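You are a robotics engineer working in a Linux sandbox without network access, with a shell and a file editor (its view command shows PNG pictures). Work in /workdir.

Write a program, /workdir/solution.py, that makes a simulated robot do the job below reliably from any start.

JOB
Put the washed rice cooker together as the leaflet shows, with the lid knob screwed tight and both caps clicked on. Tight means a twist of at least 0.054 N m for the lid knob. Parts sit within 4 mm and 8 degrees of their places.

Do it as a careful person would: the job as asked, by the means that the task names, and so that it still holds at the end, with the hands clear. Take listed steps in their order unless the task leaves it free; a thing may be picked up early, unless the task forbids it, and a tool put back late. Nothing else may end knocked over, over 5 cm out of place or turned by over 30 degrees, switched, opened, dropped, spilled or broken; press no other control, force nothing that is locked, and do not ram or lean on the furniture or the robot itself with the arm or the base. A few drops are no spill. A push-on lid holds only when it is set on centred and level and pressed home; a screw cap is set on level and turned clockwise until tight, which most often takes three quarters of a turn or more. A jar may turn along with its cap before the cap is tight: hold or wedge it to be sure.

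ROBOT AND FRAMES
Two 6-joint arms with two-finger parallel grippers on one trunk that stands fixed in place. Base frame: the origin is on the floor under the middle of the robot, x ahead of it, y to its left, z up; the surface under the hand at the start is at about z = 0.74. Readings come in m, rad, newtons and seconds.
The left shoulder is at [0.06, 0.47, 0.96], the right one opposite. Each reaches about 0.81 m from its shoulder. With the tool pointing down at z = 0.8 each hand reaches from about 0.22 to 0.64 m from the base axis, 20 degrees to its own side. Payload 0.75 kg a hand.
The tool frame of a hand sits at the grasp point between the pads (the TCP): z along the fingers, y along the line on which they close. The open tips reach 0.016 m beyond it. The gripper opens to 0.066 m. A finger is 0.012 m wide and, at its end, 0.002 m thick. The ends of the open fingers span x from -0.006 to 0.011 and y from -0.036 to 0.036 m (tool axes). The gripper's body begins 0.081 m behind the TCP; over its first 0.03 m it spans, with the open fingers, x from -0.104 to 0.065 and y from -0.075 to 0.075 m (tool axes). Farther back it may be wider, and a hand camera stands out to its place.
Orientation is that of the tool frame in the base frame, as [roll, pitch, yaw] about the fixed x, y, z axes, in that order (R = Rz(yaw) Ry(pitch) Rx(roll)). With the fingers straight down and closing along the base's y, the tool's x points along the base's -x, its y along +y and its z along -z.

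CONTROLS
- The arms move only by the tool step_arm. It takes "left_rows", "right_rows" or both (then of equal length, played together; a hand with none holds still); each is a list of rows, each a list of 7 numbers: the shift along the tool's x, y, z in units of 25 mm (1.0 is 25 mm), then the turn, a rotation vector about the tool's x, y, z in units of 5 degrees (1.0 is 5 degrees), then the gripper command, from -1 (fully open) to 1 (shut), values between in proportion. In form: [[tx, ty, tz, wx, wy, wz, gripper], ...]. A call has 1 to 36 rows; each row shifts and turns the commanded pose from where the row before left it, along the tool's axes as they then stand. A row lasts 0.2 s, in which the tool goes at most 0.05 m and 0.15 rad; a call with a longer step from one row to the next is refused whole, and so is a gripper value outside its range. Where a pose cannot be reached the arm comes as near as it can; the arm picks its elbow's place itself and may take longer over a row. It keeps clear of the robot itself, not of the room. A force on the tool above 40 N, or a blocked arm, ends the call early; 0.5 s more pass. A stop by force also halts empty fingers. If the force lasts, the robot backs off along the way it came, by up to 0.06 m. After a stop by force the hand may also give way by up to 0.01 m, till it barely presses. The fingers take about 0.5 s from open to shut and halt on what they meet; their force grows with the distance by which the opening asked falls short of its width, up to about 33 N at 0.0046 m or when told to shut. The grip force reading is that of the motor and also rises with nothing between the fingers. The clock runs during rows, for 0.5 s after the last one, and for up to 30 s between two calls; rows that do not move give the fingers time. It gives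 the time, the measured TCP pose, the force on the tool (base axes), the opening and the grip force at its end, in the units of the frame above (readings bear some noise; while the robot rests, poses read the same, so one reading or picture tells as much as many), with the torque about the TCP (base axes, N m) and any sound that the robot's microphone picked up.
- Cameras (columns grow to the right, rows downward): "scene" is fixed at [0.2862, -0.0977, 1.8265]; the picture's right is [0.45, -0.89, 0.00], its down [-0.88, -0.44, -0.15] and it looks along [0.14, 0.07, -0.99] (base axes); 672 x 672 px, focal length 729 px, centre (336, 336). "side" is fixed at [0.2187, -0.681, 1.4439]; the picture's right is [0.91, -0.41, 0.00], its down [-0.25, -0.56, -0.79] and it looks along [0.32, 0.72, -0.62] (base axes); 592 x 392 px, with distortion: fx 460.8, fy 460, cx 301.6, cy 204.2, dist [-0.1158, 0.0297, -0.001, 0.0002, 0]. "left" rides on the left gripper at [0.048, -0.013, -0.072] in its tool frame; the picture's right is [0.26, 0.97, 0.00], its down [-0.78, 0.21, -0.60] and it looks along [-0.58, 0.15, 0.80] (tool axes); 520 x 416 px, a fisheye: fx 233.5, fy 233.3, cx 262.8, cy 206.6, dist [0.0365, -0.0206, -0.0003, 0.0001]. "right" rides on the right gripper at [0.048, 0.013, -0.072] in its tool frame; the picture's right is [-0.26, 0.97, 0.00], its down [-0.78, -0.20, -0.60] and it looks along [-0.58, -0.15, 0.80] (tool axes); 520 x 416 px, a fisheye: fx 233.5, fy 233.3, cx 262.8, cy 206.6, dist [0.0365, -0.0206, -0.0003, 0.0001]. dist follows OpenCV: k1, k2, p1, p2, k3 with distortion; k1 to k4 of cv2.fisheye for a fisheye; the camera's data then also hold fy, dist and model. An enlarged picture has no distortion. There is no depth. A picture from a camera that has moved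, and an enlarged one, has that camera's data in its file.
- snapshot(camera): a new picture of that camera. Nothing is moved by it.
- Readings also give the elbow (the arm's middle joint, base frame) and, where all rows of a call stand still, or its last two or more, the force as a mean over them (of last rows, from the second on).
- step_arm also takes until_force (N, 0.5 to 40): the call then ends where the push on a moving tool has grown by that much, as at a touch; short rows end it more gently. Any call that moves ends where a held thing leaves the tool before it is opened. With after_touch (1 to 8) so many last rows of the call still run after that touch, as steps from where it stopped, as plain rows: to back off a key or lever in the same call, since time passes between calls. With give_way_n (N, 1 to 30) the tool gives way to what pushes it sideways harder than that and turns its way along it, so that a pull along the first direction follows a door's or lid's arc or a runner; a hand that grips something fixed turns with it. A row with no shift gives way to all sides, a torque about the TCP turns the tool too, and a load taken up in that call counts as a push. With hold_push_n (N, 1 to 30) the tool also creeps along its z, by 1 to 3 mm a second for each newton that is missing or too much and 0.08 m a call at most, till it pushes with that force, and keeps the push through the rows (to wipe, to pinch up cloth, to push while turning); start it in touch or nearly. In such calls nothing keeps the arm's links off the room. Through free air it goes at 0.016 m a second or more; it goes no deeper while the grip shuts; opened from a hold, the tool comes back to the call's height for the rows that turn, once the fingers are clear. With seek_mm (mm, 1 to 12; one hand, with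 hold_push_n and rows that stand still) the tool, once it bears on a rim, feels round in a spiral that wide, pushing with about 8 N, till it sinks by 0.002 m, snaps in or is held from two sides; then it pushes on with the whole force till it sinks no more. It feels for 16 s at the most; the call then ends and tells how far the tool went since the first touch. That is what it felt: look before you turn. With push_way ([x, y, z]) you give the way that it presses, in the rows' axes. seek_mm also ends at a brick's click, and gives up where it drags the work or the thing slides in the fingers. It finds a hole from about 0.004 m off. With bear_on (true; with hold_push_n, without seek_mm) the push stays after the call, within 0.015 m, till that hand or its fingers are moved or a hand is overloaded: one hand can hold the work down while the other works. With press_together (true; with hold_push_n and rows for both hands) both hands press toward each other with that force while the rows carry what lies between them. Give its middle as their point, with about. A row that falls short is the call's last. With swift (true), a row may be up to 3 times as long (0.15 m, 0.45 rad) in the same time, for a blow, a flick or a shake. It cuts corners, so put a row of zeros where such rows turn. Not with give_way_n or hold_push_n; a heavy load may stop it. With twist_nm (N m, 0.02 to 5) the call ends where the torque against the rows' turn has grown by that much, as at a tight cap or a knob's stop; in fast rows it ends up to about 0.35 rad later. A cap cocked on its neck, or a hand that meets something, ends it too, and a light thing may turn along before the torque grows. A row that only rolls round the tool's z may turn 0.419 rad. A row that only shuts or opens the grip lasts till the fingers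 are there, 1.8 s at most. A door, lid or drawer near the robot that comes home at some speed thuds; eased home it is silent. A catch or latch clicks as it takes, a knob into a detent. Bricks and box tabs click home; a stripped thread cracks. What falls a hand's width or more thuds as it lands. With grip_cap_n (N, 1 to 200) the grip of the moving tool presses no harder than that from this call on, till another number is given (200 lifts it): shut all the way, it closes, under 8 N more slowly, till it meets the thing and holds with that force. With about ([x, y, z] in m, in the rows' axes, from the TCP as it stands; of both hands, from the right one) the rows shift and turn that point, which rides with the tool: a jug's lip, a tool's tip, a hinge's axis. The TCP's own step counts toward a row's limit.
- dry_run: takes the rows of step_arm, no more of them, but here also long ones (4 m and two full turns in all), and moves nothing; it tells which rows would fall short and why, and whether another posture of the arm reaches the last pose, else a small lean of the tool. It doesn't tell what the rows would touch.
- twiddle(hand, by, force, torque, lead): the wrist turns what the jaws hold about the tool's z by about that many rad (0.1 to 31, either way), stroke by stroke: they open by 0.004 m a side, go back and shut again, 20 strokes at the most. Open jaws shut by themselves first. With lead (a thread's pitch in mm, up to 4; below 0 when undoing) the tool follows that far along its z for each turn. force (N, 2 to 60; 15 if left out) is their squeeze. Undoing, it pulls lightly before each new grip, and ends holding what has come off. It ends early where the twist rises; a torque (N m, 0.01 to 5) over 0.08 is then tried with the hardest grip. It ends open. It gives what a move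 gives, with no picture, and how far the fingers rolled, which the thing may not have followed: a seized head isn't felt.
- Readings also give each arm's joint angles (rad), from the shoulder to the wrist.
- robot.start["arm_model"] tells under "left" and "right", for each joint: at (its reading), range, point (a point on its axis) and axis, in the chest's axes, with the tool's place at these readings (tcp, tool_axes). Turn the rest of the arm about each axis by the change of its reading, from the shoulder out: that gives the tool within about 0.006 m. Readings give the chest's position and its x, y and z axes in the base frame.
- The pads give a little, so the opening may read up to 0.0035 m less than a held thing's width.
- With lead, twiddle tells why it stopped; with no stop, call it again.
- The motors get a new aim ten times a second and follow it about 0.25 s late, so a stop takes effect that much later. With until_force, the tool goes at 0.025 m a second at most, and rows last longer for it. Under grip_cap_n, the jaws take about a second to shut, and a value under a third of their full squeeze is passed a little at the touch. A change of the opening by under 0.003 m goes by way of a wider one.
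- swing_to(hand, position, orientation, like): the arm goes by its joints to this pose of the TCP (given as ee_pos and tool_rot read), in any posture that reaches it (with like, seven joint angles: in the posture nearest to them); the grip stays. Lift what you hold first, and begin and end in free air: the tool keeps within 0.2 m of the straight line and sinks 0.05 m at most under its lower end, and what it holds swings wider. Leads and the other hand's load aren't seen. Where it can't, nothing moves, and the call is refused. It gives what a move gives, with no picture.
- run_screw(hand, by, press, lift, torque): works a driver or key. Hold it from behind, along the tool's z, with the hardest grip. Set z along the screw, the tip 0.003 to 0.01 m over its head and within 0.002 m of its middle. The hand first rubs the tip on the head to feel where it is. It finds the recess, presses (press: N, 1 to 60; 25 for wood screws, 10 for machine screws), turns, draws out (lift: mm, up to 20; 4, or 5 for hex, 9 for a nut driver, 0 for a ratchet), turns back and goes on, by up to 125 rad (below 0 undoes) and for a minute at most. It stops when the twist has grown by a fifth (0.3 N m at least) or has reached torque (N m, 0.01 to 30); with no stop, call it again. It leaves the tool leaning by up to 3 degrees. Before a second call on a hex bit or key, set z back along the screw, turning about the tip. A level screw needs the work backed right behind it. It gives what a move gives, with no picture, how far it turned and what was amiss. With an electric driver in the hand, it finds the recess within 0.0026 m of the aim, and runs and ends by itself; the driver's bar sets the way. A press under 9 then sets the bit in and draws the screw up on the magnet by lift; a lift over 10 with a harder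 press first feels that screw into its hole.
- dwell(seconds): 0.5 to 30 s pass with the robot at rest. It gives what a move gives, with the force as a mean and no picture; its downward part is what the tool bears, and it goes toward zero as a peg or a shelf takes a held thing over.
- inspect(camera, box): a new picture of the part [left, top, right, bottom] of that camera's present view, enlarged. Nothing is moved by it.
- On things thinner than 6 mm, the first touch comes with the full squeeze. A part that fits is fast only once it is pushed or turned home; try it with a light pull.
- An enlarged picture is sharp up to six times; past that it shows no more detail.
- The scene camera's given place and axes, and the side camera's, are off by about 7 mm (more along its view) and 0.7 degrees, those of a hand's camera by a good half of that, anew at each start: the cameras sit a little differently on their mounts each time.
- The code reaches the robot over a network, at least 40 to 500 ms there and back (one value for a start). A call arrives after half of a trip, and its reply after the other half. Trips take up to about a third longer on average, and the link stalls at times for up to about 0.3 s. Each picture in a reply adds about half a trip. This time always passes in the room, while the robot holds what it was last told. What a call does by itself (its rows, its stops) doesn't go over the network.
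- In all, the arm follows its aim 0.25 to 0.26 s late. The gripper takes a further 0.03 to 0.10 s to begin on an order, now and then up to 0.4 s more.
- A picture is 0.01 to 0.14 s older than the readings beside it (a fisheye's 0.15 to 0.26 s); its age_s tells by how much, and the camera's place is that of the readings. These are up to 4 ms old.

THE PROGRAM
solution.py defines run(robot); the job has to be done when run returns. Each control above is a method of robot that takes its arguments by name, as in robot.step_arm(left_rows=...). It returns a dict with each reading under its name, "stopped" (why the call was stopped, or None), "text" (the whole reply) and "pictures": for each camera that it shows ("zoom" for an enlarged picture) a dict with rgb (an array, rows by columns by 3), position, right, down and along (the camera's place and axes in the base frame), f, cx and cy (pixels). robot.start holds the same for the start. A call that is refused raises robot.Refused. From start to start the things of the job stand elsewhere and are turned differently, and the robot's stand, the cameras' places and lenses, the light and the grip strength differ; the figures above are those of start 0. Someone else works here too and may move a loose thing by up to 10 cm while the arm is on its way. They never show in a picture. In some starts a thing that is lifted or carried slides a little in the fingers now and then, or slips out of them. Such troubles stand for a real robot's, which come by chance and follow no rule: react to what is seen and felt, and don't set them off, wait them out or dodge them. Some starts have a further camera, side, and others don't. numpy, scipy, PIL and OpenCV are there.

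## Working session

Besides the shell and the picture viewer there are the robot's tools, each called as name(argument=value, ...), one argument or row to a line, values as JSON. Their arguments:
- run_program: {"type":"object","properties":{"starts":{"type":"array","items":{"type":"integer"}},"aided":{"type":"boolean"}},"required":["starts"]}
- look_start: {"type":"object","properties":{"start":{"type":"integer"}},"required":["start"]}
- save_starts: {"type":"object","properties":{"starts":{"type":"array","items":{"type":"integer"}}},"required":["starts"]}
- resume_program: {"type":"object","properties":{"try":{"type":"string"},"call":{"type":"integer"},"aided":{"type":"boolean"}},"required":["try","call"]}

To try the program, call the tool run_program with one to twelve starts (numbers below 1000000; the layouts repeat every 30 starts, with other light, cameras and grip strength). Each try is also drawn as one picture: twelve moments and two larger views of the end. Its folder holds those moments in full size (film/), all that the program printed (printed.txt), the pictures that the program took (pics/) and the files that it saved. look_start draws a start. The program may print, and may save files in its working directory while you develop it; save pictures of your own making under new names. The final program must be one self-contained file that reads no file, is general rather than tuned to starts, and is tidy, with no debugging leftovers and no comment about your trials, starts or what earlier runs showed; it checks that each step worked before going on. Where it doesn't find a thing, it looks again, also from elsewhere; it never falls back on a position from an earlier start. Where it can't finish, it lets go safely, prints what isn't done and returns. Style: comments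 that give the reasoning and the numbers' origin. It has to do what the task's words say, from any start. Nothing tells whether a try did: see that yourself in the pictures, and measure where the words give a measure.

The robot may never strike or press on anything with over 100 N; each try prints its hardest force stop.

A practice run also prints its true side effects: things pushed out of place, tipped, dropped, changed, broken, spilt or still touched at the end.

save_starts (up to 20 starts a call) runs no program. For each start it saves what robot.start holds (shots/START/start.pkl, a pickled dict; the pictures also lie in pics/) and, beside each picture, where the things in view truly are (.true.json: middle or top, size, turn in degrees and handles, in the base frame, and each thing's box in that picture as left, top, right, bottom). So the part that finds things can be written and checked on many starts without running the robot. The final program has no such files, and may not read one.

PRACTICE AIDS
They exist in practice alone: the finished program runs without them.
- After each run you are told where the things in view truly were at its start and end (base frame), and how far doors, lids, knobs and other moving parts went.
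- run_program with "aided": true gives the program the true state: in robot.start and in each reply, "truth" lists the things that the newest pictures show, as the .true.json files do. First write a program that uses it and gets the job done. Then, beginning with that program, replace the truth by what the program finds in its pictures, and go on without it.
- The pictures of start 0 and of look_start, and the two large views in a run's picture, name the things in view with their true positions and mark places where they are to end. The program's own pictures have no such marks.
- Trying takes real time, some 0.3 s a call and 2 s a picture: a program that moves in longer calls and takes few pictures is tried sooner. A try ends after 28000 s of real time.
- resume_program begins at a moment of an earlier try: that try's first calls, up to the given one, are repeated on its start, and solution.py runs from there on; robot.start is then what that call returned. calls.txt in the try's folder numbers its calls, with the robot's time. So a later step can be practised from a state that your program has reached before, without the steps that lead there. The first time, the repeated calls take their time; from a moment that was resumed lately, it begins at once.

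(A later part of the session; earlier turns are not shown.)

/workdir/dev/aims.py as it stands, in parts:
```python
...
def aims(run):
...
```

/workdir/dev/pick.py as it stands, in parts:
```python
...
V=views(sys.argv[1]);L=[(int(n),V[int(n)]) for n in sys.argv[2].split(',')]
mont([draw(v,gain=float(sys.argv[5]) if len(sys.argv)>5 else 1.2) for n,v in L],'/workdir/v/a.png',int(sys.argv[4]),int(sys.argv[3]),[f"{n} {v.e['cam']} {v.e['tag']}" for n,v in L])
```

```bash
cd /workdir && cat src/70_plan.py src/75_survey.py
```

```text
# ---------------------------------------------------------------- parts and the ways to take them

class Part(Thing):
    """A loose part: where it belongs, how far it slides in there, and the ways to take it.

    `order` is its symmetry about z (24 for a round part). A hold is (point, closing axis, width, cost) in the
    part's axes and mm; the hand may come to it from any side around the closing axis. `rests` are the quarter
    turns that lay it on its other sides, and `proud` is how far above its place it is let go.
    """

    def __init__(self, name, shape, base, home, depth, order, holds, rests=(), proud=0.0):
        super().__init__(name, shape)
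        self.base, self.home, self.order = base, shift(np.array(home) * MM), order
        self.depth, self.proud = (depth - proud) * MM, proud * MM
        self.lies_flat = False  # on the board or the table, which fixes its height and tilt
        self.rests = [np.eye(3)] + [turn(axis * 90 * DEG) for axis in rests]
        self.likes = frame(turns(Z, np.arange(order) * 2 * np.pi / order))  # the turns under which it looks the same
        grasps, widths, costs = [], [], []
        for point, axis, width, cost in holds:
            for way, angle in itertools.product((1, -1), np.arange(-180, 180, 7.5) * DEG):
                along = turns(axis, angle) @ unit(axis * axis[2] - Z)
                axes = np.column_stack([np.cross(way * axis, along), way * axis, along])
                grasp = frame(axes, np.array(point) * MM - axes @ PAD)
                free = [clearance(grasp[None], hand_balls(opening), [self.at(np.eye(4))])[0]
                        for opening in (width * MM, min(width * MM + 0.012, OPEN))]
                if free[0] > -1.6 * MM and free[1] > 0.5 * MM and (rests or abs(angle) < 92 * DEG):
                    grasps.append(grasp), widths.append(width * MM), costs.append(cost)
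        self.grasps = self.likes @ np.array(grasps)[:, None]  # row i holds grasp i at each of those turns
        self.widths, self.costs = np.array(widths), np.array(costs, float)

    def resting(self, rotation, place):
        """The pose in which it lies, so turned, with its middle over that place."""
        centre = rotation @ self.middle
        return frame(rotation, place - [centre[0], centre[1], (self.shape.skin @ rotation[2]).min()])

    def offset(self, pose, goal):
        """The step (see nudged) from a goal to the pose, or to the nearest one that looks the same."""
        step = min((gap(goal, like) for like in pose @ self.likes), key=lambda s: norm(s[3:]))
        return step * [1, 1, 1, 1, 1, self.order <= 2]

    def shun(self, row):
        """Makes a grasp that has failed, and those much like it, dearer."""
        unlike = norm((self.grasps[:, 0] - self.grasps[row, 0])[:, :3].reshape(-1, 12))
        self.costs += 2 * np.exp(-(unlike / 0.3) ** 2)


def around(count):
    return turns(Z, np.arange(count) * np.pi / count) @ Y


def make_parts():
    """In the leaflet's order. The pot is held across its wall and flange, and the lid by its stud."""
    return [
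        Part('switch cap', switch_cap_shape(), 'cooker', (-96.4, 0, 42.2), 10, 2,
             [((0, 0, 10.5), Y, 26, 0), ((0, 0, 10.5), X, 15, 0), ((-3, 0, 9.5), Y, 26, 1), ((3, 0, 9.5), Y, 26, 1),
              ((0, -7, 10.5), X, 15, 1), ((0, 7, 10.5), X, 15, 1)], (X, Y, 2 * X), proud=2),
        Part('drip cup', cup_shape(), 'cooker', (0, 100.9, 50), 16, 2,
             [((0, 0, 29), X, 40, 0), ((0, 0, 29), Y, 24, 0), ((-11, 0, 30), Y, 24, 0.5), ((11, 0, 30), Y, 24, 0.5),
              ((0, 10.5, 32), Y, 3, 2), ((-8, 10.5, 32), Y, 3, 2.5), ((8, 10.5, 32), Y, 3, 2.5)], (X, Y, 2 * X)),
        Part('inner pot', pot_shape(), 'cooker', (0, 0, 45), 60, 24, [((0, 61.3, 70), turn(-12 * DEG * X) @ Y, 7, 0)]),
        Part('steam basket', basket_shape(), 'inner pot', (0, 0, 99.3), 24, 24, [((0, 0, 28), Y, 16.2, 0)]),
        Part('lid', lid_shape(), 'steam basket', (0, 0, 120.3), 6, 1, [((0, 0, 35.6), axis, 5, 0) for axis in around(12)]),
        Part('lid knob', knob_shape(), 'lid', (0, 0, 147.3), 11, 24, [((0, 0, 14), Y, 32, 0)], (Y, 2 * Y), proud=3),
        Part('vent cap', vent_cap_shape(), 'lid', (37.5, 0, 143.3), 9, 24, [((0, 0, 11.5), Y, 19, 0)], (Y, 2 * Y), proud=4),
        Part('paddle holder', holder_shape(), 'cooker', (0, -100.3, 50), 29, 1,
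             [((0, -1, 32), X, 56, 0.5), ((0, 0, 37), Y, 20, 0.5), ((-19, 0, 33), Y, 20, 0.5), ((19, 0, 33), Y, 20, 0.5),
              ((0, -8.5, 36), Y, 3, 2), ((-15, -8.5, 36), Y, 3, 2.5), ((15, -8.5, 36), Y, 3, 2.5)], (X, -X, Y, -Y, 2 * X)),
        Part('paddle', paddle_shape(), 'paddle holder', (0, -100.3, 54), 39, 2,
             [((0, 0, 125), Y, 9, 0), ((0, 0, 125), X, 20, 0.5)], (X,)),
    ]


# ---------------------------------------------------------------- planning

# How much wider than a part the fingers open: to take it, where there is room and at the least, and to let it go.
WIDE_GAP, TIGHT_GAP, DROP_GAP = 0.016, 0.007, 0.004
VENT_LIMIT = 9
MOVE_COST = 6.0  # of laying a part down on the way, against the costs of awkward grasps (about 1 each)


def way_out(tool):
    """The steepest way, per metre of height, on which the fingers pass what lies between them."""
    way = Z - tool[..., 2, 1:2] * tool[..., :3, 1]
    return way / np.maximum(way[..., 2:], 0.4)


def backed(tool, height):
    return shift(way_out(tool) * height) @ tool


class Choices:
    """What each grasp of a part at one pose costs one arm; infinite where it is out of reach or would hit something."""

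    def __init__(self, arm, part, pose, taking, rise):
        self.arm, self.part, self.pose, self.taking, self.rise = arm, part, pose, taking, rise
        self.tools = pose @ part.grasps
        self.cost = np.full(self.tools.shape[:2], np.inf)
        lean = np.pi - tilt(self.tools)
        able = (lean < 95 * DEG) & (abs(self.tools[..., 2, 1]) < 0.8)
        joints = arm.solve(self.tools[able])
        room = np.minimum(arm.room(joints), arm.room(arm.solve(shift(Z * rise) @ self.tools[able])))
        cost = ((lean[able] / (45 * DEG)) ** 2 + (np.maximum(0.4 - room, 0) / 0.25) ** 2 +
                (joints[:, 3] / 1.8) ** 2 + (joints[:, 5] / 2.6) ** 4)
        self.cost[able] = np.where(room > 0, cost, np.inf)
        self.cost += part.costs[:, None] / 2
        self.checked = np.isinf(self.cost)

    def check(self, row, things):
        """Adds what tight room costs for one row of grasps."""
        todo = ~self.checked[row]
        opening = min(self.part.widths[row] + (TIGHT_GAP if self.taking else DROP_GAP), OPEN)
        poses = np.concatenate([backed(self.tools[row, todo], height) for height in (0, 0.012, self.rise)])
        free = clearance(poses, hand_balls(opening), things, 0.01).reshape(3, -1).min(0)
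        self.cost[row, todo] += np.where(free > 0.8 * MM, (np.maximum(6 * MM - free, 0) / (4 * MM)) ** 2, np.inf)
        self.checked[row] = True


class Move:
    """One arm takes a part with one grasp and sets it down."""

    def __init__(self, take, put, row):
        self.arm, self.width, self.row = take.arm, take.part.widths[row], row
        self.cost = take.cost[row].min() + put.cost[row].min()
        self.grasp = take.part.grasps[row, take.cost[row].argmin()]
        self.pick, self.drop = take.tools[row, take.cost[row].argmin()], put.tools[row, put.cost[row].argmin()]
        self.goal = self.drop @ inverse(self.grasp)


def station(arms, part, pose, rise):
    return [[Choices(arm, part, pose, taking, rise) for taking in (True, False)] for arm in arms]


def cheapest(stations, things, most=3):
    """The cheapest chain of moves from the first station to the last, by way of any others.

    A station is a list of (taking, putting) choices, one pair for each arm. Room is checked only for the
    grasps that the cheapest chain would use, until that chain has none left unchecked.
    """
    costs = np.array([[[c.cost.min(1) for c in pair] for pair in pairs] for pairs in stations])
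    while True:
        take, put = (costs[:, :, k].reshape(len(stations), -1) for k in (0, 1))
        reached, steps, best = np.r_[0, np.full(len(stations) - 1, np.inf)], [], (np.inf, 0)
        for count in range(1, most + 1):
            held = reached[:, None] + take
            laid = held.min(0) + put
            steps.append((held.argmin(0), laid.argmin(1)))
            reached = laid.min(1) + MOVE_COST
            best = min(best, (reached[-1], count))
            reached[-1] = np.inf
        if np.isinf(best[0]):
            return []
        chain, end = [], len(stations) - 1
        for sources, grasps in steps[best[1] - 1::-1]:
            chain.insert(0, (sources[grasps[end]], end, *divmod(grasps[end], costs.shape[-1])))
            end = chain[0][0]
        fresh = [(stop, arm, k, row) for *ends, arm, row in chain for k, stop in enumerate(ends)
                 if not stations[stop][arm][k].checked[row].all()]
        if not fresh:
            return [Move(stations[a][arm][0], stations[b][arm][1], row) for a, b, arm, row in chain]
        for stop, arm, k, row in fresh:
            stations[stop][arm][k].check(row, things)
            costs[stop, arm, k, row] = stations[stop][arm][k].cost[row].min()


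def free_spots(part, things, count=5):
    """Places on the board, well apart, with the most room around them and near the middle between the arms."""
    grid = np.array([(x, y, 0) for x in np.arange(-0.21, 0.08, 0.005) for y in np.arange(-0.29, 0.29, 0.01)])
    reach = norm(part.shape.skin[:, :2] - part.middle[:2]).max()
    standing = [t for t in things if t.name not in ('board', 'table')]
    column = np.array([(0, 0, z, 0) for z in (0.004, 0.02, 0.04)])
    free = clearance(shift(grid), column, standing, 0.15) - reach
    on_board = np.minimum(grid[:, 0] + 0.23, 0.1 - grid[:, 0]).clip(None, 0.31 - abs(grid[:, 1])) > 0.018 + 0.25 * reach
    worth = np.where(on_board & (free > 7 * MM), np.minimum(free, 0.05) - 0.12 * norm(grid[:, :2] - [-0.17, 0]), -np.inf)
    spots = []
    while len(spots) < count and np.isfinite(worth.max()):
        spots.append(grid[worth.argmax()])
        worth[norm(grid - spots[-1]) < 0.07] = -np.inf
    return spots


def plan(arms, part, things, goal):
    """The moves that bring a part to its goal, directly or by laying it on the board to turn it or hand it over."""
    first, last = station(arms, part, part.pose, 0.04), station(arms, part, goal, part.depth + 0.01)
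    moves = cheapest([first, last], things, most=1)
    if moves and moves[0].cost < MOVE_COST + 2:
        return moves
    yaws = turns(Z, np.arange(24 // part.order) * 15 * DEG)
    rests = part.rests if tilt(part.pose) > 60 * DEG else part.rests[:1]
    stops = [station(arms, part, part.resting(yaw @ rest, spot), 0.03) for spot in free_spots(part, things)
             for rest in rests if rest[2, 2] > -0.9
             for yaw in (yaws if rest[2, 2] > 0.9 else turns(Z, np.arange(12) * 30 * DEG))]
    if part.name == 'lid':  # it sits on the basket at any turn
        stops += [station(arms, part, goal @ frame(yaw), part.depth + 0.01) for yaw in yaws[1:]]
    return cheapest([first] + stops + [last], things)


# ---------------------------------------------------------------- finding the parts

SEEN = 0.22  # a fit's score is 0.35 to 0.65 on the right thing, and below this on none


def raised(pose, height):
    return shift(Z * height) @ pose


def upright(pose, height):
    """The pose without its tilt, with the point at that height on its axis kept in place."""
    return frame(turns(Z, heading(pose[:3, 0])), carry(pose, Z * height) - Z * height)


class Survey(Cell):
    """Knows where the parts are."""

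    def __init__(self, robot):
        super().__init__(robot)
        self.parts = make_parts()
        self.things.update({part.name: part for part in self.parts})
        self.in_hand = None  # the arm, the part as it sits in it, and where it was taken from

    def home(self, part):
        """Where the part belongs, given where the thing that carries it is."""
        base = self.things[part.base]
        return upright(base.pose @ inverse(base.home) @ part.home, part.depth)

    def seated(self, part):
        off = part.offset(part.pose, self.home(part))
        note('off', part.name, off * 1e3)
        free_to_turn = part.name == 'lid' and self.things['lid knob'].pose is not None and self.seated(self.things['lid knob'])
        return (norm(off[:2]) < 6 * MM and -4 * MM < off[2] < part.proud + 3.5 * MM and norm(off[3:5]) < 10 * DEG and
                (abs(off[5]) < 7.5 * DEG or free_to_turn))

    def settle(self, part):
        """A seated part's height is known better than a picture tells it; a round one counts as turned like its base."""
        home = self.home(part)
        if part.name != 'paddle holder':
            part.pose = upright(part.pose, 0)
        if part.order > 2:
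            part.pose[:3, :3] = home[:3, :3]
        part.pose[2, 3] = home[2, 3]

    def screens(self, point, *without):
        return [(t.shape, t.pose) for t in self.obstacles('table', 'board', 'trunk', *without)
                if norm(t.centre - point) < t.radius + 0.15]

    def clear_view(self, point, radius):
        for arm in self.arms:
            self.park(arm)
        view = self.scene_view(point, radius)
        view.screens = self.screens(point)
        return view

    def sight_lid(self):
        """Finds the lid on the cooker from above: its middle by the knob, and its turn by the vent or the vent's cap."""
        lid, knob, cap = (self.things[name] for name in ('lid', 'lid knob', 'vent cap'))
        capped = cap.pose is not None and self.seated(cap)
        view = self.clear_view(knob.centre, 0.08)
        view.screens = []
        fit = locate([view], knob.shape, [knob.pose], sizes([4, 4, 0.01], [0.01] * 3), 0.008, level=True)
        if fit.score < SEEN:
            raise Trouble('the knob is not on the lid')
        knob.pose[:2, 3] = lid.pose[:2, 3] = fit.pose[:2, 3]
        vent = inverse(lid.home) @ cap.home
        found = find_turn(view, lid.pose, vent, cap.shape if capped else vent_shape())
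        note('lid', round(fit.score, 2), round(found.score, 2)); mark([view], knob.shape, fit.pose); mark([view], cap.shape if capped else vent_shape(), found.pose @ vent)
        if found.score < SEEN:
            raise Trouble('the vent is not to be seen')
        lid.pose = found.pose
        if capped:
            cap.pose = lid.pose @ vent


def find_turn(view, pose, place, shape):
    """The turn about its own axis at which a round thing shows a small shape that sits at a place on it."""
    poses = pose @ frame(turns(Z, np.arange(0, 360, 3) * DEG))
    worth = [view.strength(*view.edges(shape, p @ place)[2:], 1.5).sum() for p in poses]
    pose = poses[np.argmax(worth)]
    fit = refine([view], shape, pose @ place, doubts(pose @ place, pose, sizes([0.5, 0.5, 0.1], [0.1, 0.1, 5])), (8, 5, 3, 3))
    fit.pose = pose @ spin(Z * heading(carry(inverse(pose), fit.pose[:3, 3])))
    return fit
```

```bash
cd /workdir && cat src/80_hands.py src/90_job.py
```

```text
# ---------------------------------------------------------------- handling parts

KNOB_HOLD = 17.5 * MM  # high on the knob, so that the fingers pass over the vent and its cap


def sizes(shifts, angles):
    return np.r_[np.array(shifts) * MM, np.array(angles) * DEG]


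class Hands(Survey):
    """Takes parts, sets them down, presses and turns them."""

    def hand_views(self, arm, point, radius, wide=False, load=None):
        """An enlarged picture of a ball, and the whole picture if that is asked for or the ball is too near."""
        close = arm.close_view(point, radius)
        wide = wide or not close or radius > 0.6 * norm(point - arm.eye_pose()[:3, 3])
        views = [view for view in (close, wide and arm.view()) if view]
        for view in views:
            view.screens += self.screens(point, load and load.name) + ([(load.shape, view.tool @ load.pose)] if load else [])
        return views

    def sight_part(self, arm, part, loose):
        """Finds a part anew with the camera of the hand that is over it. A loose one may lean or stand at another height."""
        views = self.hand_views(arm, part.centre, part.radius + 0.014)
        spread = sizes([3, 3, 2 if loose else 0.6], [5 if loose else 0.4] * 2 + [0.1 if part.order > 2 else 6])
        spread = doubts(part.pose, frame(part.pose[:3, :3], part.centre) if part.order > 2 and tilt(part.pose) < 1 else
                        shift(part.centre), spread)
        fit = locate(views, part.shape, [part.pose], spread, 0.008, level=True)
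        note('look', part.name, round(fit.score, 2), fit.count, gap(part.pose, fit.pose) * 1e3); mark(views, part.shape, fit.pose)
        if fit.score < SEEN:
            raise Trouble(f'the {part.name} is not where it should be')
        part.pose = fit.pose

    def widest(self, part, tool, width, least):
        """The widest opening around a part that leaves the fingers room."""
        openings = np.minimum(width + np.linspace(WIDE_GAP, least, 5), OPEN)
        free = np.array([clearance(tool[None], hand_balls(o), self.obstacles(part.name), 2.5 * MM)[0] for o in openings])
        return openings[(free > free[-1] - 0.3 * MM).argmax()]

    def come_over(self, arm, tool, load=None):
        for other in self.arms:
            if other is not arm:
                self.park(other)
        self.travel(arm, arm.solve(tool), load, pace=0.03 if load else 0.045)

    def take(self, part, move):
        """Lifts a part and gives it as it sits in the hand; None if a close look calls for another grasp."""
        arm, planned = move.arm, part.pose
        TAG[0] = 'pick'
        arm.opening = self.widest(part, move.pick, move.width, TIGHT_GAP)
        self.come_over(arm, backed(move.pick, 0.04))
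        self.sight_part(arm, part, loose=not part.lies_flat)
        tool = part.pose @ move.grasp
        free = clearance(tool[None], hand_balls(move.width + TIGHT_GAP), self.obstacles(part.name))[0]
        if norm(gap(planned, part.pose)[3:]) > 12 * DEG or arm.room(arm.solve(tool)) < -0.03 or free < -1.5 * MM:
            return None
        miss = arm.lower(tool, PAD, 0.5 * MM, within=1.2 * MM, way=way_out(tool))
        note('pick miss', miss * 1e3)
        arm.grip(move.width)
        st(arm, 'shut')
        # Shutting centres the part between the pads and turns it square to them.
        off = gap(shift(PAD), inverse(tool) @ arm.pose() @ shift(PAD)) * [1, 0, 1, 0, 1, 0]
        held = part.at(inverse(move.grasp @ nudged(shift(PAD), off) @ shift(-PAD)))
        self.in_hand = arm, held, part.pose
        sunk = part.name == 'paddle' or norm(part.centre[:2] - self.home(part)[:2, 3]) < 0.02
        arm.line(raised(arm.pose(), max(0.03, sunk * part.depth + 0.015)), pace=0.012)
        st(arm, 'lifted')
        arm.check_hold(move.width)
        return held

    def sight_held(self, views, held):
        """Finds how the part sits in the fingers: it may have slid between the pads, or turned about their line."""
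        view = views[-1] if held.radius > 0.05 else views[0]
        pads = view.tool @ shift(PAD)

        def fit_from(dx, dz, angle):
            pose = pads @ frame(turns(Y, angle * DEG), [dx * MM, 0, dz * MM]) @ shift(-PAD) @ held.pose
            spread = doubts(pose, pads, sizes([1.5, 0.4, 1.5], [2, 5, 2]))
            fit = refine([view], held.shape, pose, spread, (20, 14, 9, 6, 4, 3))
            return fit.score - 0.03 * bool(dx or dz or angle), fit

        fits = [fit_from(*start) for start in itertools.product((0, -4, 4), (0, -4, 4), (0, -10, 10))]
        if max(worth for worth, _ in fits) < 0.35:
            fits += [fit_from(*start) for start in itertools.product((-9, -4, 0, 4, 9), (-9, 0, 5, 10), (-32, -20, 0, 20, 32))]
        fit = max(fits, key=lambda f: f[0])[1]
        note('held', round(fits[0][1].score, 2), round(fit.score, 2), fit.count, gap(held.pose, inverse(view.tool) @ fit.pose) * 1e3); mark([view], held.shape, fit.pose)
        if fit.score < SEEN:
            raise Trouble(f'the {held.name} sits askew in the fingers')
        held.pose = inverse(view.tool) @ fit.pose
        for view in views:
            view.screens[-1] = (held.shape, view.tool @ held.pose)

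    def sight_base(self, views, part):
        """How far the thing that will carry the part is seen from where it should be, as this arm has it."""
        base = self.things[part.base]
        wobble = 3 if part.name == 'paddle' else 0.5  # the holder hangs loosely on its tongue
        spread = sizes([2, 2, 1], [wobble, wobble, 0.01 if base.order > 2 else 1.5])
        fit = refine(views, base.shape, base.pose, doubts(base.pose, shift(base.centre), spread), (14, 9, 6, 4, 3))
        note('base', base.name, round(fit.score, 2), fit.count, gap(base.pose, fit.pose) * 1e3); mark(views, base.shape, fit.pose)
        if fit.score < SEEN and base.order <= 2:  # the round ones are mostly hidden by what goes into them
            raise Trouble(f'the {base.name} is not where it should be')
        return fit.pose @ inverse(base.pose) if fit.score > SEEN else np.eye(4)

    def put(self, part, move, held):
        """Brings the held part over its goal, looks at both, and lets it down."""
        arm, goal = move.arm, move.goal
        fitting = norm((goal - self.home(part))[:3, 3]) < 0.01
        depth = part.depth * fitting
        TAG[0] = 'put'
        arm.heard = ''
        self.come_over(arm, raised(goal @ inverse(held.pose), depth + 0.028), held)
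        for _ in range(3):
            arm.check_hold(move.width)
            arm.lower(goal @ inverse(held.pose), held.pose[:3, 3], depth + 0.014, within=3 * MM)
            views = self.hand_views(arm, carry(arm.pose() @ held.pose, held.middle * [1, 1, 0.3]), part.radius + 0.025, fitting, held)
            self.sight_held(views, held)
            aim = upright(self.sight_base(views, part) @ goal, depth) if fitting else goal
            tool = aim @ inverse(held.pose)
            if arm.room(arm.solve(raised(tool, depth))) < -0.1:
                raise Trouble(f'the {part.name} has turned too far in the fingers')
            if self.seat(arm, tool, held.pose[:3, 3], depth):
                break
            arm.line(raised(tool, depth + 0.028), pace=0.012)
        else:
            raise Trouble(f'the {part.name} would not go in')
        part.pose, part.lies_flat = goal @ inverse(aim) @ upright(arm.pose() @ held.pose, 0) if fitting else goal, not fitting
        part.pose[2, 3] = goal[2, 3]
        self.let_go(arm, part, move.width)
        TAG[0] = 'after'
        self.sight_part(arm, part, loose=fitting)

    def seat(self, arm, goal, foot, depth):
        """Lets a part down. Where it meets a rim, it feels around under a light push till it drops in."""
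        miss = arm.lower(goal, foot, depth + 1.5 * MM, within=0.6 * MM)
        note('hover', miss * 1e3)
        aside, halts, last = np.zeros(2), 0, np.inf
        while halts < 24:
            miss = arm.miss(goal, foot)
            note('  feel', miss[:3] * 1e3, halts, 'Fz', arm.reply[arm.name + '_contact_force'][2])
            height = -miss[2]
            inside = height < depth - 2.5 * MM
            if height < 1.2 * MM or (height < 2.5 * MM and halts > 1):
                return True
            if height > last - 0.5 * MM:
                halts += 1  # turns of the golden angle cover a disc evenly
                aside = 0.5 * MM * np.sqrt(max(halts - 2, 0)) * turns(Z, 2.4 * halts)[:2, 0]
            elif inside and halts:
                aside, halts = -miss[:2], 0
            last = min(last, height)
            miss[:3] = np.r_[miss[:2] + aside, -min(height, 5 * MM) * inside]
            arm.bear(arm.small_change(miss, foot), push=1.5 if inside else 3)
        return False

    def let_go(self, arm, part, width):
        arm.bear(push=-1.5)
        arm.set_fingers(self.widest(part, arm.pose(), width, DROP_GAP))
        self.in_hand = None
        st(arm, 'open')
        arm.line(backed(arm.pose(), 0.04), pace=0.012)

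    def press(self, cap, pushes):
        """Presses on a cap with the shut fingertips, harder and harder till it snaps. Tells whether it did."""
        # The tips reach 7.7 mm below the pads' middle. A press nearer to the cooker's axis is less apt to tip it.
        spot = (-3 * np.sign(cap.home[0, 3]) * (cap.order == 2), 0, cap.high[2] / MM + 7.7)
        presser = Part(cap.name, cap.shape, cap.base, (0, 0, 0), 0, 1, [(spot, axis, 0, 0) for axis in around(12)])
        place = self.home(cap)
        place[2, 3] += 1.4 * MM  # so high a cap stands until it snaps
        moves = cheapest([station(self.arms, presser, place, 0.02)] * 2, self.obstacles(cap.name), most=1)
        if not moves:
            return False
        arm, tool = moves[0].arm, moves[0].pick
        note('press', desc(moves[0]))
        TAG[0] = 'press'
        arm.opening, arm.heard = 0.004, ''
        self.come_over(arm, raised(tool, 0.03))
        arm.lower(tool, PAD, 1.5 * MM, within=1.2 * MM)
        for push in pushes:
            arm.bear(arm.small_change(arm.miss(tool, PAD) * [1, 1, 0, 1, 1, 1], PAD), push=push)
            note('push', push, arm.miss(tool, PAD) * 1e3); st(arm)
            if 'snap' in arm.heard or arm.miss(tool, PAD)[2] > 6 * MM:  # so low, the cooker tips or the tips slid off
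                break
        arm.line(raised(arm.pose(), 0.04), pace=0.006)
        return 'snap' in arm.heard

    def sweep(self, point):
        """The arm and the poses of the widest stroke about a point, anticlockwise and 3 degrees apart.

        The knob is too far off for a hand that points straight down, so the hand leans and swings round it.
        """
        best = -np.inf, None, None
        for arm, lean in itertools.product(self.arms, np.arange(20, 66, 5) * DEG):
            courses = heading(point - carry(arm.origin, arm.shoulder)) + np.arange(-60, 61, 3) * DEG
            tools = tool_pose(point, courses, lean) @ shift(-PAD)
            able = np.minimum(*[arm.room(arm.solve(raised(tools, height))) for height in (0, 0.02)]) > 0.1
            able &= clearance(tools, hand_balls(0.044), self.obstacles('lid knob', 'lid', 'vent cap')) > 0.008
            first, last = np.flatnonzero(np.r_[True, ~able[:21]])[-1], 20 + np.flatnonzero(np.r_[~able[20:], True])[0]
            if (last - first) * 3 * DEG - 0.6 * lean > best[0] and last - first > 3:
                best = (last - first) * 3 * DEG - 0.6 * lean, arm, tools[first:last]
        if best[1] is None:
            raise Trouble('the knob is out of reach')
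        return best[1:]

    def turn_knob(self, axis, angle, push):
        """Turns the knob about an upright axis, stroke by stroke, pressing it down. Gives how far the hand turned it."""
        point = axis + Z * KNOB_HOLD
        arm, tools = self.sweep(point)
        span = (len(tools) - 1) * 3 * DEG
        strokes = int(np.ceil(abs(angle) / span))
        middle = shift(-point) @ nudged(tools[0], np.r_[0, 0, 0, Z * 0]) 
        middle = spin(Z * span / 2) @ middle
        path = frame(turns(Z, np.linspace(-0.5, 0.5, len(tools)) * angle / strokes), point) @ middle
        note('strokes', arm.name, strokes, angle / strokes / DEG, 'lean', 180 - tilt(path[0]) / DEG)
        arm.opening, turned = 0.044, 0.0
        self.come_over(arm, raised(path[0], 0.03))
        for stroke in range(strokes):
            if stroke:
                arm.follow(arm.solve(raised(path[::-1], 3 * MM)))
            miss = arm.lower(path[0], PAD, 1 * MM, within=1.5 * MM)
            arm.grip(0.032)
            arm.bear(push=push)
            st(arm, 'push')
            before = arm.pose()
            arm.follow(arm.solve(raised(path[1:], -miss[2])), pace=0.024 if abs(angle) > 0.5 else 0.006, push=push)
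            st(arm, 'turn')
            turned += gap(before, arm.pose())[5]
            arm.follow([arm.joints])
            arm.set_fingers(0.044)
        arm.line(raised(arm.pose(), 0.03), pace=0.012)
        return turned


# ---------------------------------------------------------------- the job

THREAD = 1080 * DEG  # the knob starts 3 mm above its seat and sinks 1 mm a turn


class Job(Hands):
    """Fits the parts in the leaflet's order and checks each."""

    def __init__(self, robot):
        super().__init__(robot)
        self.fast = set()  # the caps that have snapped, and the knob once it is tight
        self.wound = 0.0  # how far the knob has been screwed on

    def bring_home(self, part):
        """Makes the next move that the part needs."""
        goal = raised(self.home(part), part.proud)
        if part.name == 'lid':
            goal = goal @ spin(Z * 3 * DEG)  # the knob will drag it round by about as much
        moves = plan(self.arms, part, self.obstacles(part.name), goal)
        if part.name == 'vent cap' and (not moves or moves[-1].cost > VENT_LIMIT) and abs(self.lid_turn()) < 0.5:
            return self.screw(self.handy_turn(part))
        if not moves:
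            raise Trouble(f'no way to take the {part.name} to its place')
        note('=====', part.name, *[desc(m) for m in moves])
        try:
            held = self.take(part, moves[0])
            if held:
                self.put(part, moves[0], held)
                if 'snap' in moves[0].arm.heard:
                    self.fast.add(part.name)
        except Trouble:
            part.shun(moves[0].row)
            raise

    def lid_turn(self):
        return wrap(heading(self.things['lid'].pose[:3, 0]) - heading(self.things['cooker'].pose[:3, 0]))

    def handy_turn(self, cap):
        """Behind the knob the vent may be out of reach. This is the turn of the lid that brings it best to hand."""
        lid, costs = self.things['lid'], {}
        for angle in np.array([-60, 60, -90, 90, -120, 120]) * DEG:
            turned = lid.at(lid.pose @ spin(Z * (angle - self.lid_turn())))
            goal = raised(turned.pose @ inverse(lid.home) @ cap.home, cap.proud)
            moves = plan(self.arms, cap, self.obstacles(cap.name, 'lid') + [turned], goal)
            costs[angle] = sum(move.cost + MOVE_COST for move in moves) + abs(angle) if moves else np.inf
        note('handy', costs)
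        return min(costs, key=costs.get)

    def screw(self, wanted=0.0):
        """Screws the knob tight, and leaves the lid centred and at the wanted turn.

        The lid is held by nothing but its friction under the hand's push, so it turns along as soon as the twist
        passes that friction's. This shows that the knob is tight and keeps the thread from harm.
        """
        lid, knob, cooker = (self.things[name] for name in ('lid', 'lid knob', 'cooker'))
        TAG[0] = 'screw'
        self.sight_lid()
        aside, proven = np.zeros(3), False
        for _ in range(16):
            before, off_centre = self.lid_turn(), (lid.pose - cooker.pose)[:3, 3] * [1, 1, 0]
            off = wrap(before - wanted)
            if proven and abs(off) < (10 if wanted else 3) * DEG and (wanted or norm(off_centre) < 2 * MM):
                return
            if knob.name not in self.fast:
                angle, push = -np.clip(max(THREAD - self.wound + 5 * DEG, (self.wound - THREAD) / 2), 15 * DEG, 330 * DEG), 6
            elif off > 4 * DEG:
                angle, push = -off, 10
            else:  # back, with no push, to a little beyond its place, so that the last turn is a tightening one
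                angle, push = 8 * DEG - off, 0
            axis = np.r_[cooker.pose[:2, 3], knob.home[2, 3]] + aside
            turned = self.turn_knob(axis, angle, push)
            self.sight_lid()
            followed = wrap(self.lid_turn() - before - turned / 2) + turned / 2
            self.wound -= turned - followed
            note('TURNED', np.array([turned, followed, self.wound, self.lid_turn()]) / DEG, 'centre', (lid.pose - cooker.pose)[:2, 3] * 1e3); tr(self)
            proven = angle < 0 and push > 6 and followed / turned > 0.6
            if followed / turned > 0.6 or -followed > 4 * DEG - 0.02 * turned:
                self.fast.add(knob.name)
            else:
                self.fast.discard(knob.name)
            aside = np.clip(aside - 0.5 * (lid.pose - cooker.pose)[:3, 3] * [1, 1, 0], -3 * MM, 3 * MM)
        raise Trouble('the knob would not come tight with the lid in place')

    def fit(self, part):
        """Goes on with a part until it is in its place and fast. Tells whether it is."""
        for _ in range(10):
            try:
                if part.pose is None:
                    self.find(part)
                if not self.seated(part):
                    self.fast.discard(part.name)
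                    self.bring_home(part)
                    continue
                self.settle(part)
                if part.name == 'lid knob' and part.name not in self.fast:
                    self.screw()
                if part.name.endswith('cap') and part.name not in self.fast and self.press(part, (4, 7, 10, 13, 16)):
                    self.fast.add(part.name)
                if part.name == 'vent cap' and abs(self.lid_turn()) > 4 * DEG:
                    self.screw()
                return True
            except Trouble as trouble:
                print(f'{part.name}: {trouble}; looking again'); note('TROUBLE', trouble)
                self.recover()
                part.pose = None
        return False

    def recover(self):
        """Sets down what a hand still holds where it came from, and frees both hands."""
        if self.in_hand:
            arm, held, origin = self.in_hand
            self.in_hand = None
            try:
                arm.check_hold(arm.width)
                tool = origin @ inverse(held.pose)
                arm.line(raised(arm.pose(), 0.02), pace=0.012)
                self.come_over(arm, raised(tool, held.depth + 0.02), held)
                arm.lower(tool, PAD, 1.5 * MM)
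            except Trouble:
                pass
        for arm in self.arms:
            for _ in range(3):
                try:
                    if not self.parked(arm):
                        arm.set_fingers(arm.width + 0.008)
                        arm.line(backed(arm.pose(), 0.04), pace=0.012)
                        self.park(arm)
                    break
                except Trouble:
                    pass
```

```bash
cd /workdir && cat exp/e13.py dev/hook.py dev/b2.py dev/aims.py dev/slack.py dev/calls.py dev/sim.py
```

```text
def _find(c,part):
    for a in c.arms: c.park(a)
    c.scene_view();set_truth(c,c.robot,[part]);tr(c,part.name)
Survey.find=_find
def experiment(robot):
    c=begin(robot);c.scene_view();set_truth(c,robot,c.parts);save_state(c,'s0.pkl')
    for i,p in enumerate(c.parts):
        ok=c.fit(p);note('FIT',p.name,ok,c.fast);tr(c,p.name);save_state(c,f's{i+1}.pkl')
        if not ok: break
    for a in c.arms: c.park(a)
import pickle,time,sys,traceback,copy
np.set_printoptions(precision=1,suppress=True,linewidth=170)
LOG=[];_T0=time.time();_NOTES=open('notes.txt','w');_CALLS=[0]
def note(*a):
    print('[%d %.0fs]'%(_CALLS[0],time.time()-_T0),*a,file=_NOTES,flush=True)
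_view=Arm.view
def _v(self,box=None):
    v=_view(self,box);LOG.append(dict(kind='view',cam=self.name,n=_CALLS[0],rgb=v.rgb,lens={k:getattr(v,k) for k in('size','focal','centre','fisheye','dist','pose')},tool=v.tool,creep=v.tool[:3,3]-self.pose()[:3,3],width=self.width,joints=self.joints,tag=TAG[0]));return v
Arm.view=_v
_sview=Cell.scene_view
def _s(self,*a,**k):
    v=_sview(self,*a,**k)
    if v: LOG.append(dict(kind='view',cam='scene',n=_CALLS[0],rgb=v.rgb,lens={k:getattr(v,k) for k in('size','focal','centre','fisheye','dist','pose')},tag=TAG[0]))
    return v
Cell.scene_view=_s
TAG=['']
class Spy:
    def __init__(s,r): s.r=r;s.start=r.start;s.Refused=r.Refused;s.truth={t['name']:t for t in r.start.get('truth',[])}
    def __getattr__(s,k):
        def f(**a):
            _CALLS[0]+=1;r=getattr(s.r,k)(**a)
            for t in r.get('truth') or []: s.truth[t['name']]=t
            if k not in('snapshot','inspect'):
                LOG.append(dict(kind=k,n=_CALLS[0],args=a,reply={x:y for x,y in r.items() if x!='pictures'},tag=TAG[0]))
                extra=[l for l in r['text'].split('\n') if not l.startswith(('stops so far','time','left_','right_','chest','left joints','right joints','stops so far'))]
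                extra=[l for l in extra if l]
                if extra or r['stopped']: note('   >>',r['stopped'],'|'.join(extra)[:400])
            return r
        return f
def mark(views,shape,pose):
    for v in views:
        for e in LOG[::-1]:
            if e['kind']=='view' and e['rgb'] is v.rgb: e.setdefault('marks',[]).append(v.edges(shape,pose)[2]);break
def save_state(c,name,**more):
    plain=lambda o:{k:v for k,v in o.__dict__.items() if isinstance(v,(np.ndarray,float,int,str,set))or k=='sightings'}
    pickle.dump(dict(objs=[plain(o) for o in [c]+c.arms],things={k:t.pose for k,t in c.things.items()},flat={p.name:p.lies_flat for p in c.parts},start=START[0],more=more),open(name,'wb'))
    note('SAVED',name,'after call',_CALLS[0])
def load_state(robot,name,cls=None):
    d=pickle.load(open(name,'rb'));now=robot.start;robot.start=START[0]=d['start']
    c=(cls or Job)(robot);robot.start=now
    for o,x in zip([c]+c.arms,d['objs']): o.__dict__.update(x)
    c.scene_lens.pose=c.scene_fix@c.scene_given;c.things.pop('unknown',0)
    c.things['stand']=Thing('stand',stand_shape());c.things['trunk']=Thing('trunk', Shape().block(cuboid(-200, 195, -700, 700, 500, 820), spacing=0))
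    for k,p in d['things'].items():
        if k in c.things: c.things[k].pose=p
    for a in c.arms: a.take_reading(now)
    for p in c.parts: p.lies_flat=d.get('flat',{}).get(p.name,True)
    for a in c.arms: a.heard=''
    c.more=d['more'];return c
START=[None]
def run(robot):
    robot=Spy(robot)
    if 'arm_model' in robot.start and 'scene' in robot.start.get('pictures',{}): pickle.dump(robot.start,open('start.pkl','wb'));START[0]=robot.start
    try: experiment(robot)
    except Exception: note(traceback.format_exc())
    finally: note('end');pickle.dump(LOG,open('log2.pkl','wb'))
TN={'lid':'cooker lid','paddle':'rice paddle'}
def set_truth(c,robot,parts):
    T=robot.truth;ck=np.r_[np.array(T['rice cooker']['centre'][:2])-[-.015,.011],.75];c.things.pop('unknown',0)
    for part in parts:
        t=T[TN.get(part.name,part.name)]
        R=turns(Z,(t['yaw']+90)*DEG);tl=t['tilt']*DEG
        if t['tilt']==90: R=R@turn((X if part.name=='paddle holder' else Y)*tl)
        elif t['tilt']>5: R=turn(Y*tl*(1 if part.name=='lid' else -1))@R
        part.pose=frame(R,np.array(t['centre'])-ck-R@part.middle);c.things[part.name]=part;part.lies_flat=t['tilt'] in(0,90) and t['centre'][2]<.80
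    c.things['stand']=Thing('stand',stand_shape(),shift([-.16,-.276,0]));c.things['trunk']=Thing('trunk', Shape().block(cuboid(-200, 195, -700, 700, 500, 820), spacing=0),c.arms[0].base)
def begin(robot):
    c=Job(robot)
    for a in c.arms: a.follow([c.rest_joints(a)])
    f=c.find_cooker();note('cooker',f.score,gap(np.eye(4),f.pose)*1e3)
    for a in c.arms:
        c.calibrate(a);c.travel(a,c.rest_joints(a))
    return c

def st(a,tag=''):
    r=a.reply;T=a.pose();f=r.get(a.name+'_mean force',r[a.name+'_contact_force'])
    note(tag,'pad',carry(T,PAD)*1e3,'w %.1f gf %.0f'%(a.width*1e3,r[a.name+'_grasp_force']),'F',np.array(f),'M',np.array(r[a.name+'_ft_torque'])*100)
def desc(m):
    f=lambda T:'%d@%d'%((np.pi-tilt(T))/DEG,heading(T[:3,2])/DEG)
    return f"{m.arm.name[0].upper()}w{m.width*1e3:.0f}:{f(m.pick)}>{f(m.drop)}"
def up(T,h): return shift(Z*h)@T

def tr(c,tag=''):
    T=c.robot.truth
    if T: note('   truth',tag,*[f"{k[:9]} {np.array(T[k]['centre'])*1e3} y{T[k]['yaw']} t{T[k]['tilt']};" for k in ([TN.get(tag,tag)] if tag else ['lid knob','cooker lid','steam basket','inner pot'])+['rice cooker'] if k in T])
import glob,pickle,sys,json,time
sys.path.insert(0,'/workdir/dev')
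for f in sorted(glob.glob('/workdir/src/*.py')): exec(compile(open(f).read(),f,'exec'))
from mont import mont
note=print
np.set_printoptions(precision=1,suppress=True,linewidth=170)
def rundir(run): return (glob.glob(f'/workdir/runs/{run}') or sorted(glob.glob(f'/workdir/runs/{run}*')))[-1] if run else sorted(glob.glob('/workdir/runs/*'))[-1]
def load(run=''): return pickle.load(open(rundir(run)+'/log2.pkl','rb'))
def toview(e):
    v=View.__new__(View);v.__dict__.update(e['lens']);v.pose=v.pose.copy();v.rgb=e['rgb'];v.screens=[];v.blurred={}
    v.tone=np.log(cv2.GaussianBlur(v.rgb.astype(np.float32),(0,0),.8)+14)
    if 'tool' in e: v.screens=[(finger_screen(e['width']),e['tool'])]
    v.e=e;return v
def views(run='',tag=None): return {e['n']:toview(e) for e in load(run) if e['kind']=='view' and (tag is None or e['tag'] in tag.split(','))}
def draw(v,items=(),up=1,gain=1.0):
    im=cv2.resize(np.clip(v.rgb[:,:,::-1]*float(gain),0,255).astype(np.uint8),None,fx=up,fy=up,interpolation=cv2.INTER_CUBIC)
    for k,(s,T) in enumerate(items):
        for p in v.edges(s,T)[2]:
            cv2.circle(im,tuple(int(x) for x in ((p+.5)*up-.5)*16),16,[(0,255,255),(255,0,255),(0,255,0)][k%3],-1,cv2.LINE_AA,4)
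    for k,P in enumerate(getattr(v,'e',{}).get('marks',[]) if not items else []):
        for p in P: cv2.circle(im,tuple(int(x) for x in ((p+.5)*up-.5)*16),16,[(0,255,255),(255,0,255),(0,255,0)][k%3],-1,cv2.LINE_AA,4)
    return im
def plane(v,T,o,a,b,ra,rb,k=4,gain=2.,grid=10):
    A,B=np.meshgrid(np.arange(ra[0]*k,ra[1]*k)/k,np.arange(rb[1]*k,rb[0]*k,-1)/k)
    P=carry(T,(np.array(o)+A[...,None]*a+B[...,None]*b)*MM)
    im=np.clip(sample(v.rgb,v.pixels(P))[:,:,::-1]*float(gain),0,255).astype(np.uint8).copy()
    for x in range(ra[0],ra[1],grid): im[::6,(x-ra[0])*k]=(0,255,255);cv2.putText(im,str(x),((x-ra[0])*k,10),0,.33,(0,0,255))
    for x in range(rb[1],rb[0],-grid): im[(rb[1]-x)*k,::6]=(0,255,255);cv2.putText(im,str(x),(0,(rb[1]-x)*k+4),0,.33,(0,0,255))
    return im
class Fake:
    def __init__(s,start): s.start=start
def cell(run='',name='cal.pkl',start=None):
    d=rundir(run);c=Cell(Fake(pickle.load(open((start or d)+'/start.pkl','rb'))))
    for o,x in zip([c]+c.arms,pickle.load(open(d+'/'+name,'rb'))): o.__dict__.update(x)
    return c
exec(open('/workdir/dev/b2.py').read())
def aims(run):
    d=rundir(run);S=pickle.load(open(d+'/start.pkl','rb'));A={h:Arm(Fake(S),h) for h in('left','right')}
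    C={h:A[h].read_pose.copy() for h in A};out=[]
    for e in load(run):
        if e['kind']!='step_arm': continue
        for h in A:
            if h+'_rows' not in e['args']: continue
            a=A[h];q0=a.joints.copy();c0=a.unfold(C[h])
            for r in e['args'][h+'_rows']: C[h]=C[h]@frame(turn(np.array(r[3:6])*5*DEG),np.array(r[:3])*.025)
            a.take_reading(e['reply'])
            bad=bool(e['reply']['stopped']) or 'out of reach' in e['reply']['text']
            if bad: C[h]=a.read_pose.copy()
            out.append(dict(n=e['n'],h=h,tag=e['tag'],q0=q0,q=a.joints.copy(),c0=c0,c=a.unfold(C[h]),C=C[h].copy(),bad=bad,sag=a.sag(a.joints)[1],play=a.play(a.joints),F=e['reply'][h+'_contact_force'],arm=a))
    return out
if __name__=='__main__' and len(sys.argv)>3:
    np.set_printoptions(precision=0)
    for o in aims(sys.argv[1]):
        if int(sys.argv[2])<=o['n']<=int(sys.argv[3]): print(o['n'],o['h'][0],'q',o['q'][1:3]*1e3,'daim',(o['c']-o['c0'])*1e3,'dq',(o['q']-o['q0'])*1e3,'lead',(o['c']-o['q']+o['sag']*SHOULDER)*1e3,'play %.0f'%(o['play'][1]*1e3))
exec(open('/workdir/dev/b2.py').read())
# slack.py RUN a b thing : true centre of the held thing in the read tool frame (world axes)
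ref=None
for e in load(sys.argv[1]):
    if int(sys.argv[2])<=e['n']<=int(sys.argv[3]):
        if e['kind']=='view': print(e['n'],'view',e['creep']*1e3 if 'creep' in e else '');continue
        r=e['reply'];T={t['name']:t for t in r.get('truth') or []}
        h='left' if 'left_rows' in e['args'] else 'right'
        if sys.argv[4] not in T: continue
        R=Rotation.from_euler('xyz',r[h+'_tool_rot']).as_matrix();d=(np.array(T[sys.argv[4]]['centre'])-r[h+'_ee_pos'])*1e3
        print(e['n'],e['tag'],len(e['args'][h+'_rows']),np.array(r[h+'_ee_pos'])*1e3,'true',np.array(T[sys.argv[4]]['centre'])*1e3,'d',d,'q',(np.array(r[h+'_joint angles'])[[0,1,3,4,5,6]]*1e3).astype(int),r[h+'_contact_force'])
exec(open('/workdir/dev/b2.py').read())
# calls.py RUN a b [thing,thing]
np.set_printoptions(precision=2)
for e in load(sys.argv[1]):
    if e['kind']=='step_arm' and int(sys.argv[2])<=e['n']<=int(sys.argv[3]):
        r=e['reply'];T={t['name']:t for t in r.get('truth') or []}
        h='left' if 'left_rows' in e['args'] else 'right'
        print(e['n'],e['tag'],h[0],len(e['args'][h+'_rows']),(np.array(r[h+'_ee_pos'])*1e3).round(1),'q',(np.array(r[h+'_joint angles'])[[0,1,3,4,5,6]]*1e3).astype(int),'F',r[h+'_contact_force'],*[f"{k[:6]} {(np.array(T[k]['centre'])*1e3).astype(int)} y{T[k]['yaw']:.0f} t{T[k]['tilt']}" for k in (sys.argv[4].split(',') if len(sys.argv)>4 else []) if k in T],'snap'*('snap' in r['text']))
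exec(open('/workdir/dev/b2.py').read())
from truth import truth
LONG={'pot':'inner pot','basket':'steam basket','lid':'lid','cup':'drip cup','holder':'paddle holder','paddle':'paddle','knob':'lid knob','vent':'vent cap','switch':'switch cap'}
PARTS=make_parts()
def true_pose(part,t,c):
    R=turns(Z,(t['yaw']+90)*DEG);tl=t['tilt']*DEG
    if t['tilt']==90: R=R@turn((X if part.name=='paddle holder' else Y)*tl)
    elif t['tilt']>5: R=turn(Y*tl*(1 if part.name=='lid' else -1))@R
    return frame(R,np.array(t['centre'])-c-R@part.middle)
def layout(n):
    d=truth(n);c=np.r_[np.array(d['cooker']['centre'][:2])-[-.015,.011],.75]
    ce=Cell(Fake(pickle.load(open(f'/workdir/shots/{n}/start.pkl','rb'))));del ce.things['unknown']
    for a in ce.arms: a.base=shift(-c);a.set_errors(a.errors)
    for p in PARTS:
        k=[k for k in LONG if LONG[k]==p.name][0];ce.things[p.name]=p.at(true_pose(p,d[k],c))
    ce.things['stand']=Thing('stand',stand_shape(),shift([-.16,-.276,0]))
    ce.things['trunk']=Thing('trunk', Shape().block(cuboid(-200, 195, -700, 700, 500, 820), spacing=0),ce.arms[0].base)
    return ce
def desc(m):
    f=lambda T:'%d@%d'%((np.pi-tilt(T))/DEG,heading(T[:3,2])/DEG)
    return f"{m.arm.name[0].upper()}w{m.width*1e3:.0f}:{f(m.pick)}>{f(m.drop)}({m.cost:.0f})"
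if __name__=='__main__':
    print([(p.name,p.grasps.shape[:2]) for p in PARTS])
    for n in [int(a) for a in sys.argv[1:]] or range(30):
        ce=layout(n);s=f'{n}';t=time.time()
        for p in PARTS:
            p=ce.things[p.name];ms=plan(ce.arms,p,ce.obstacles(p.name),shift(Z*p.proud)@p.home);s+=f' |{p.name.split()[-1][:3]} '+(' '.join(desc(m) for m in ms) or 'NONE');p.pose=p.home
        print(s,'%.0fs'%(time.time()-t),flush=True)
```

```bash
cd /workdir && mkdir -p bak && cp -r src bak/src_027 && ls runs | tail -8 && grep -n "=====\|TROUBLE\|FIT" runs/027_start20/notes.txt | cut -c1-150 | head -60
```

```text
026_start38
026_start39
026_start41
026_start43
027_start2
027_start20
027_start4
027_start6
28:[46 78s] ===== switch cap Lw26:15@13>15@0
52:[84 132s] FIT switch cap True {'switch cap'}
56:[84 132s] ===== drip cup Lw40:15@-76>15@-90
73:[110 163s] FIT drip cup True {'switch cap'}
77:[110 163s] ===== inner pot Lw7:12@-75>12@-45
101:[151 210s] FIT inner pot True {'switch cap'}
105:[151 210s] ===== steam basket Lw16:30@-90>30@-45
122:[182 249s] FIT steam basket True {'switch cap'}
127:[182 249s] ===== lid Rw5:45@-22>45@47
142:[216 297s] FIT lid True {'switch cap'}
146:[216 297s] ===== lid knob Rw32:45@-29>45@47
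221:[371 732s] FIT lid knob True {'lid knob', 'switch cap'}
225:[371 733s] ===== vent cap Lw19:37@-117>37@0
232:[389 758s] TROUBLE the vent cap has turned too far in the fingers
235:[403 782s] ===== vent cap Lw19:37@-117>37@0
271:[459 866s] TROUBLE the vent cap has turned too far in the fingers
274:[470 884s] ===== vent cap Lw19:60@17>60@-89
295:[500 935s] TROUBLE the vent cap is not where it should be
301:[505 944s] TROUBLE the vent is not to be seen
307:[507 950s] TROUBLE the vent is not to be seen
313:[509 956s] TROUBLE the vent is not to be seen
319:[511 962s] TROUBLE the vent is not to be seen
325:[513 969s] TROUBLE the vent is not to be seen
331:[515 975s] TROUBLE the vent is not to be seen
337:[517 982s] TROUBLE the vent is not to be seen
338:[517 982s] FIT vent cap False {'lid knob', 'switch cap'}
```

```bash
cd /workdir && cat > /tmp/an1.py <<'E'
exec(open('/workdir/dev/aims.py').read().split("if __name__")[0])
import matplotlib
matplotlib.use('Agg')
import matplotlib.pyplot as plt
R=[]
for run in ['027_start2','027_start20','027_start4','027_start6']:
    R+=[dict(o,run=run) for o in aims(run)]
pickle.dump([{k:v for k,v in o.items() if k!='arm'} for o in R],open('/tmp/R.pkl','wb'))
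fig,ax=plt.subplots(2,3,figsize=(16,9))
for j in range(6):
    a=ax.flat[j]
    for o in R:
        if o['bad'] or o['tag'] in('screw','press'): continue
        dq=(o['q']-o['q0'])[j]
        lead=(o['c']-o['q'])[j]*1e3
        a.plot(o['q'][2],lead,'.',color='r' if dq>2e-3 else 'b' if dq<-2e-3 else 'gray',ms=3)
    a.set_title(f'joint {j} aim-q vs elbow');a.set_ylim(-50,50);a.grid()
plt.tight_layout();plt.savefig('/workdir/v/a.png',dpi=80)
E
python3 /tmp/an1.py
```

```text
Traceback (most recent call last):
  File "/tmp/an1.py", line 2, in <module>
    import matplotlib
ModuleNotFoundError: No module named 'matplotlib'
```

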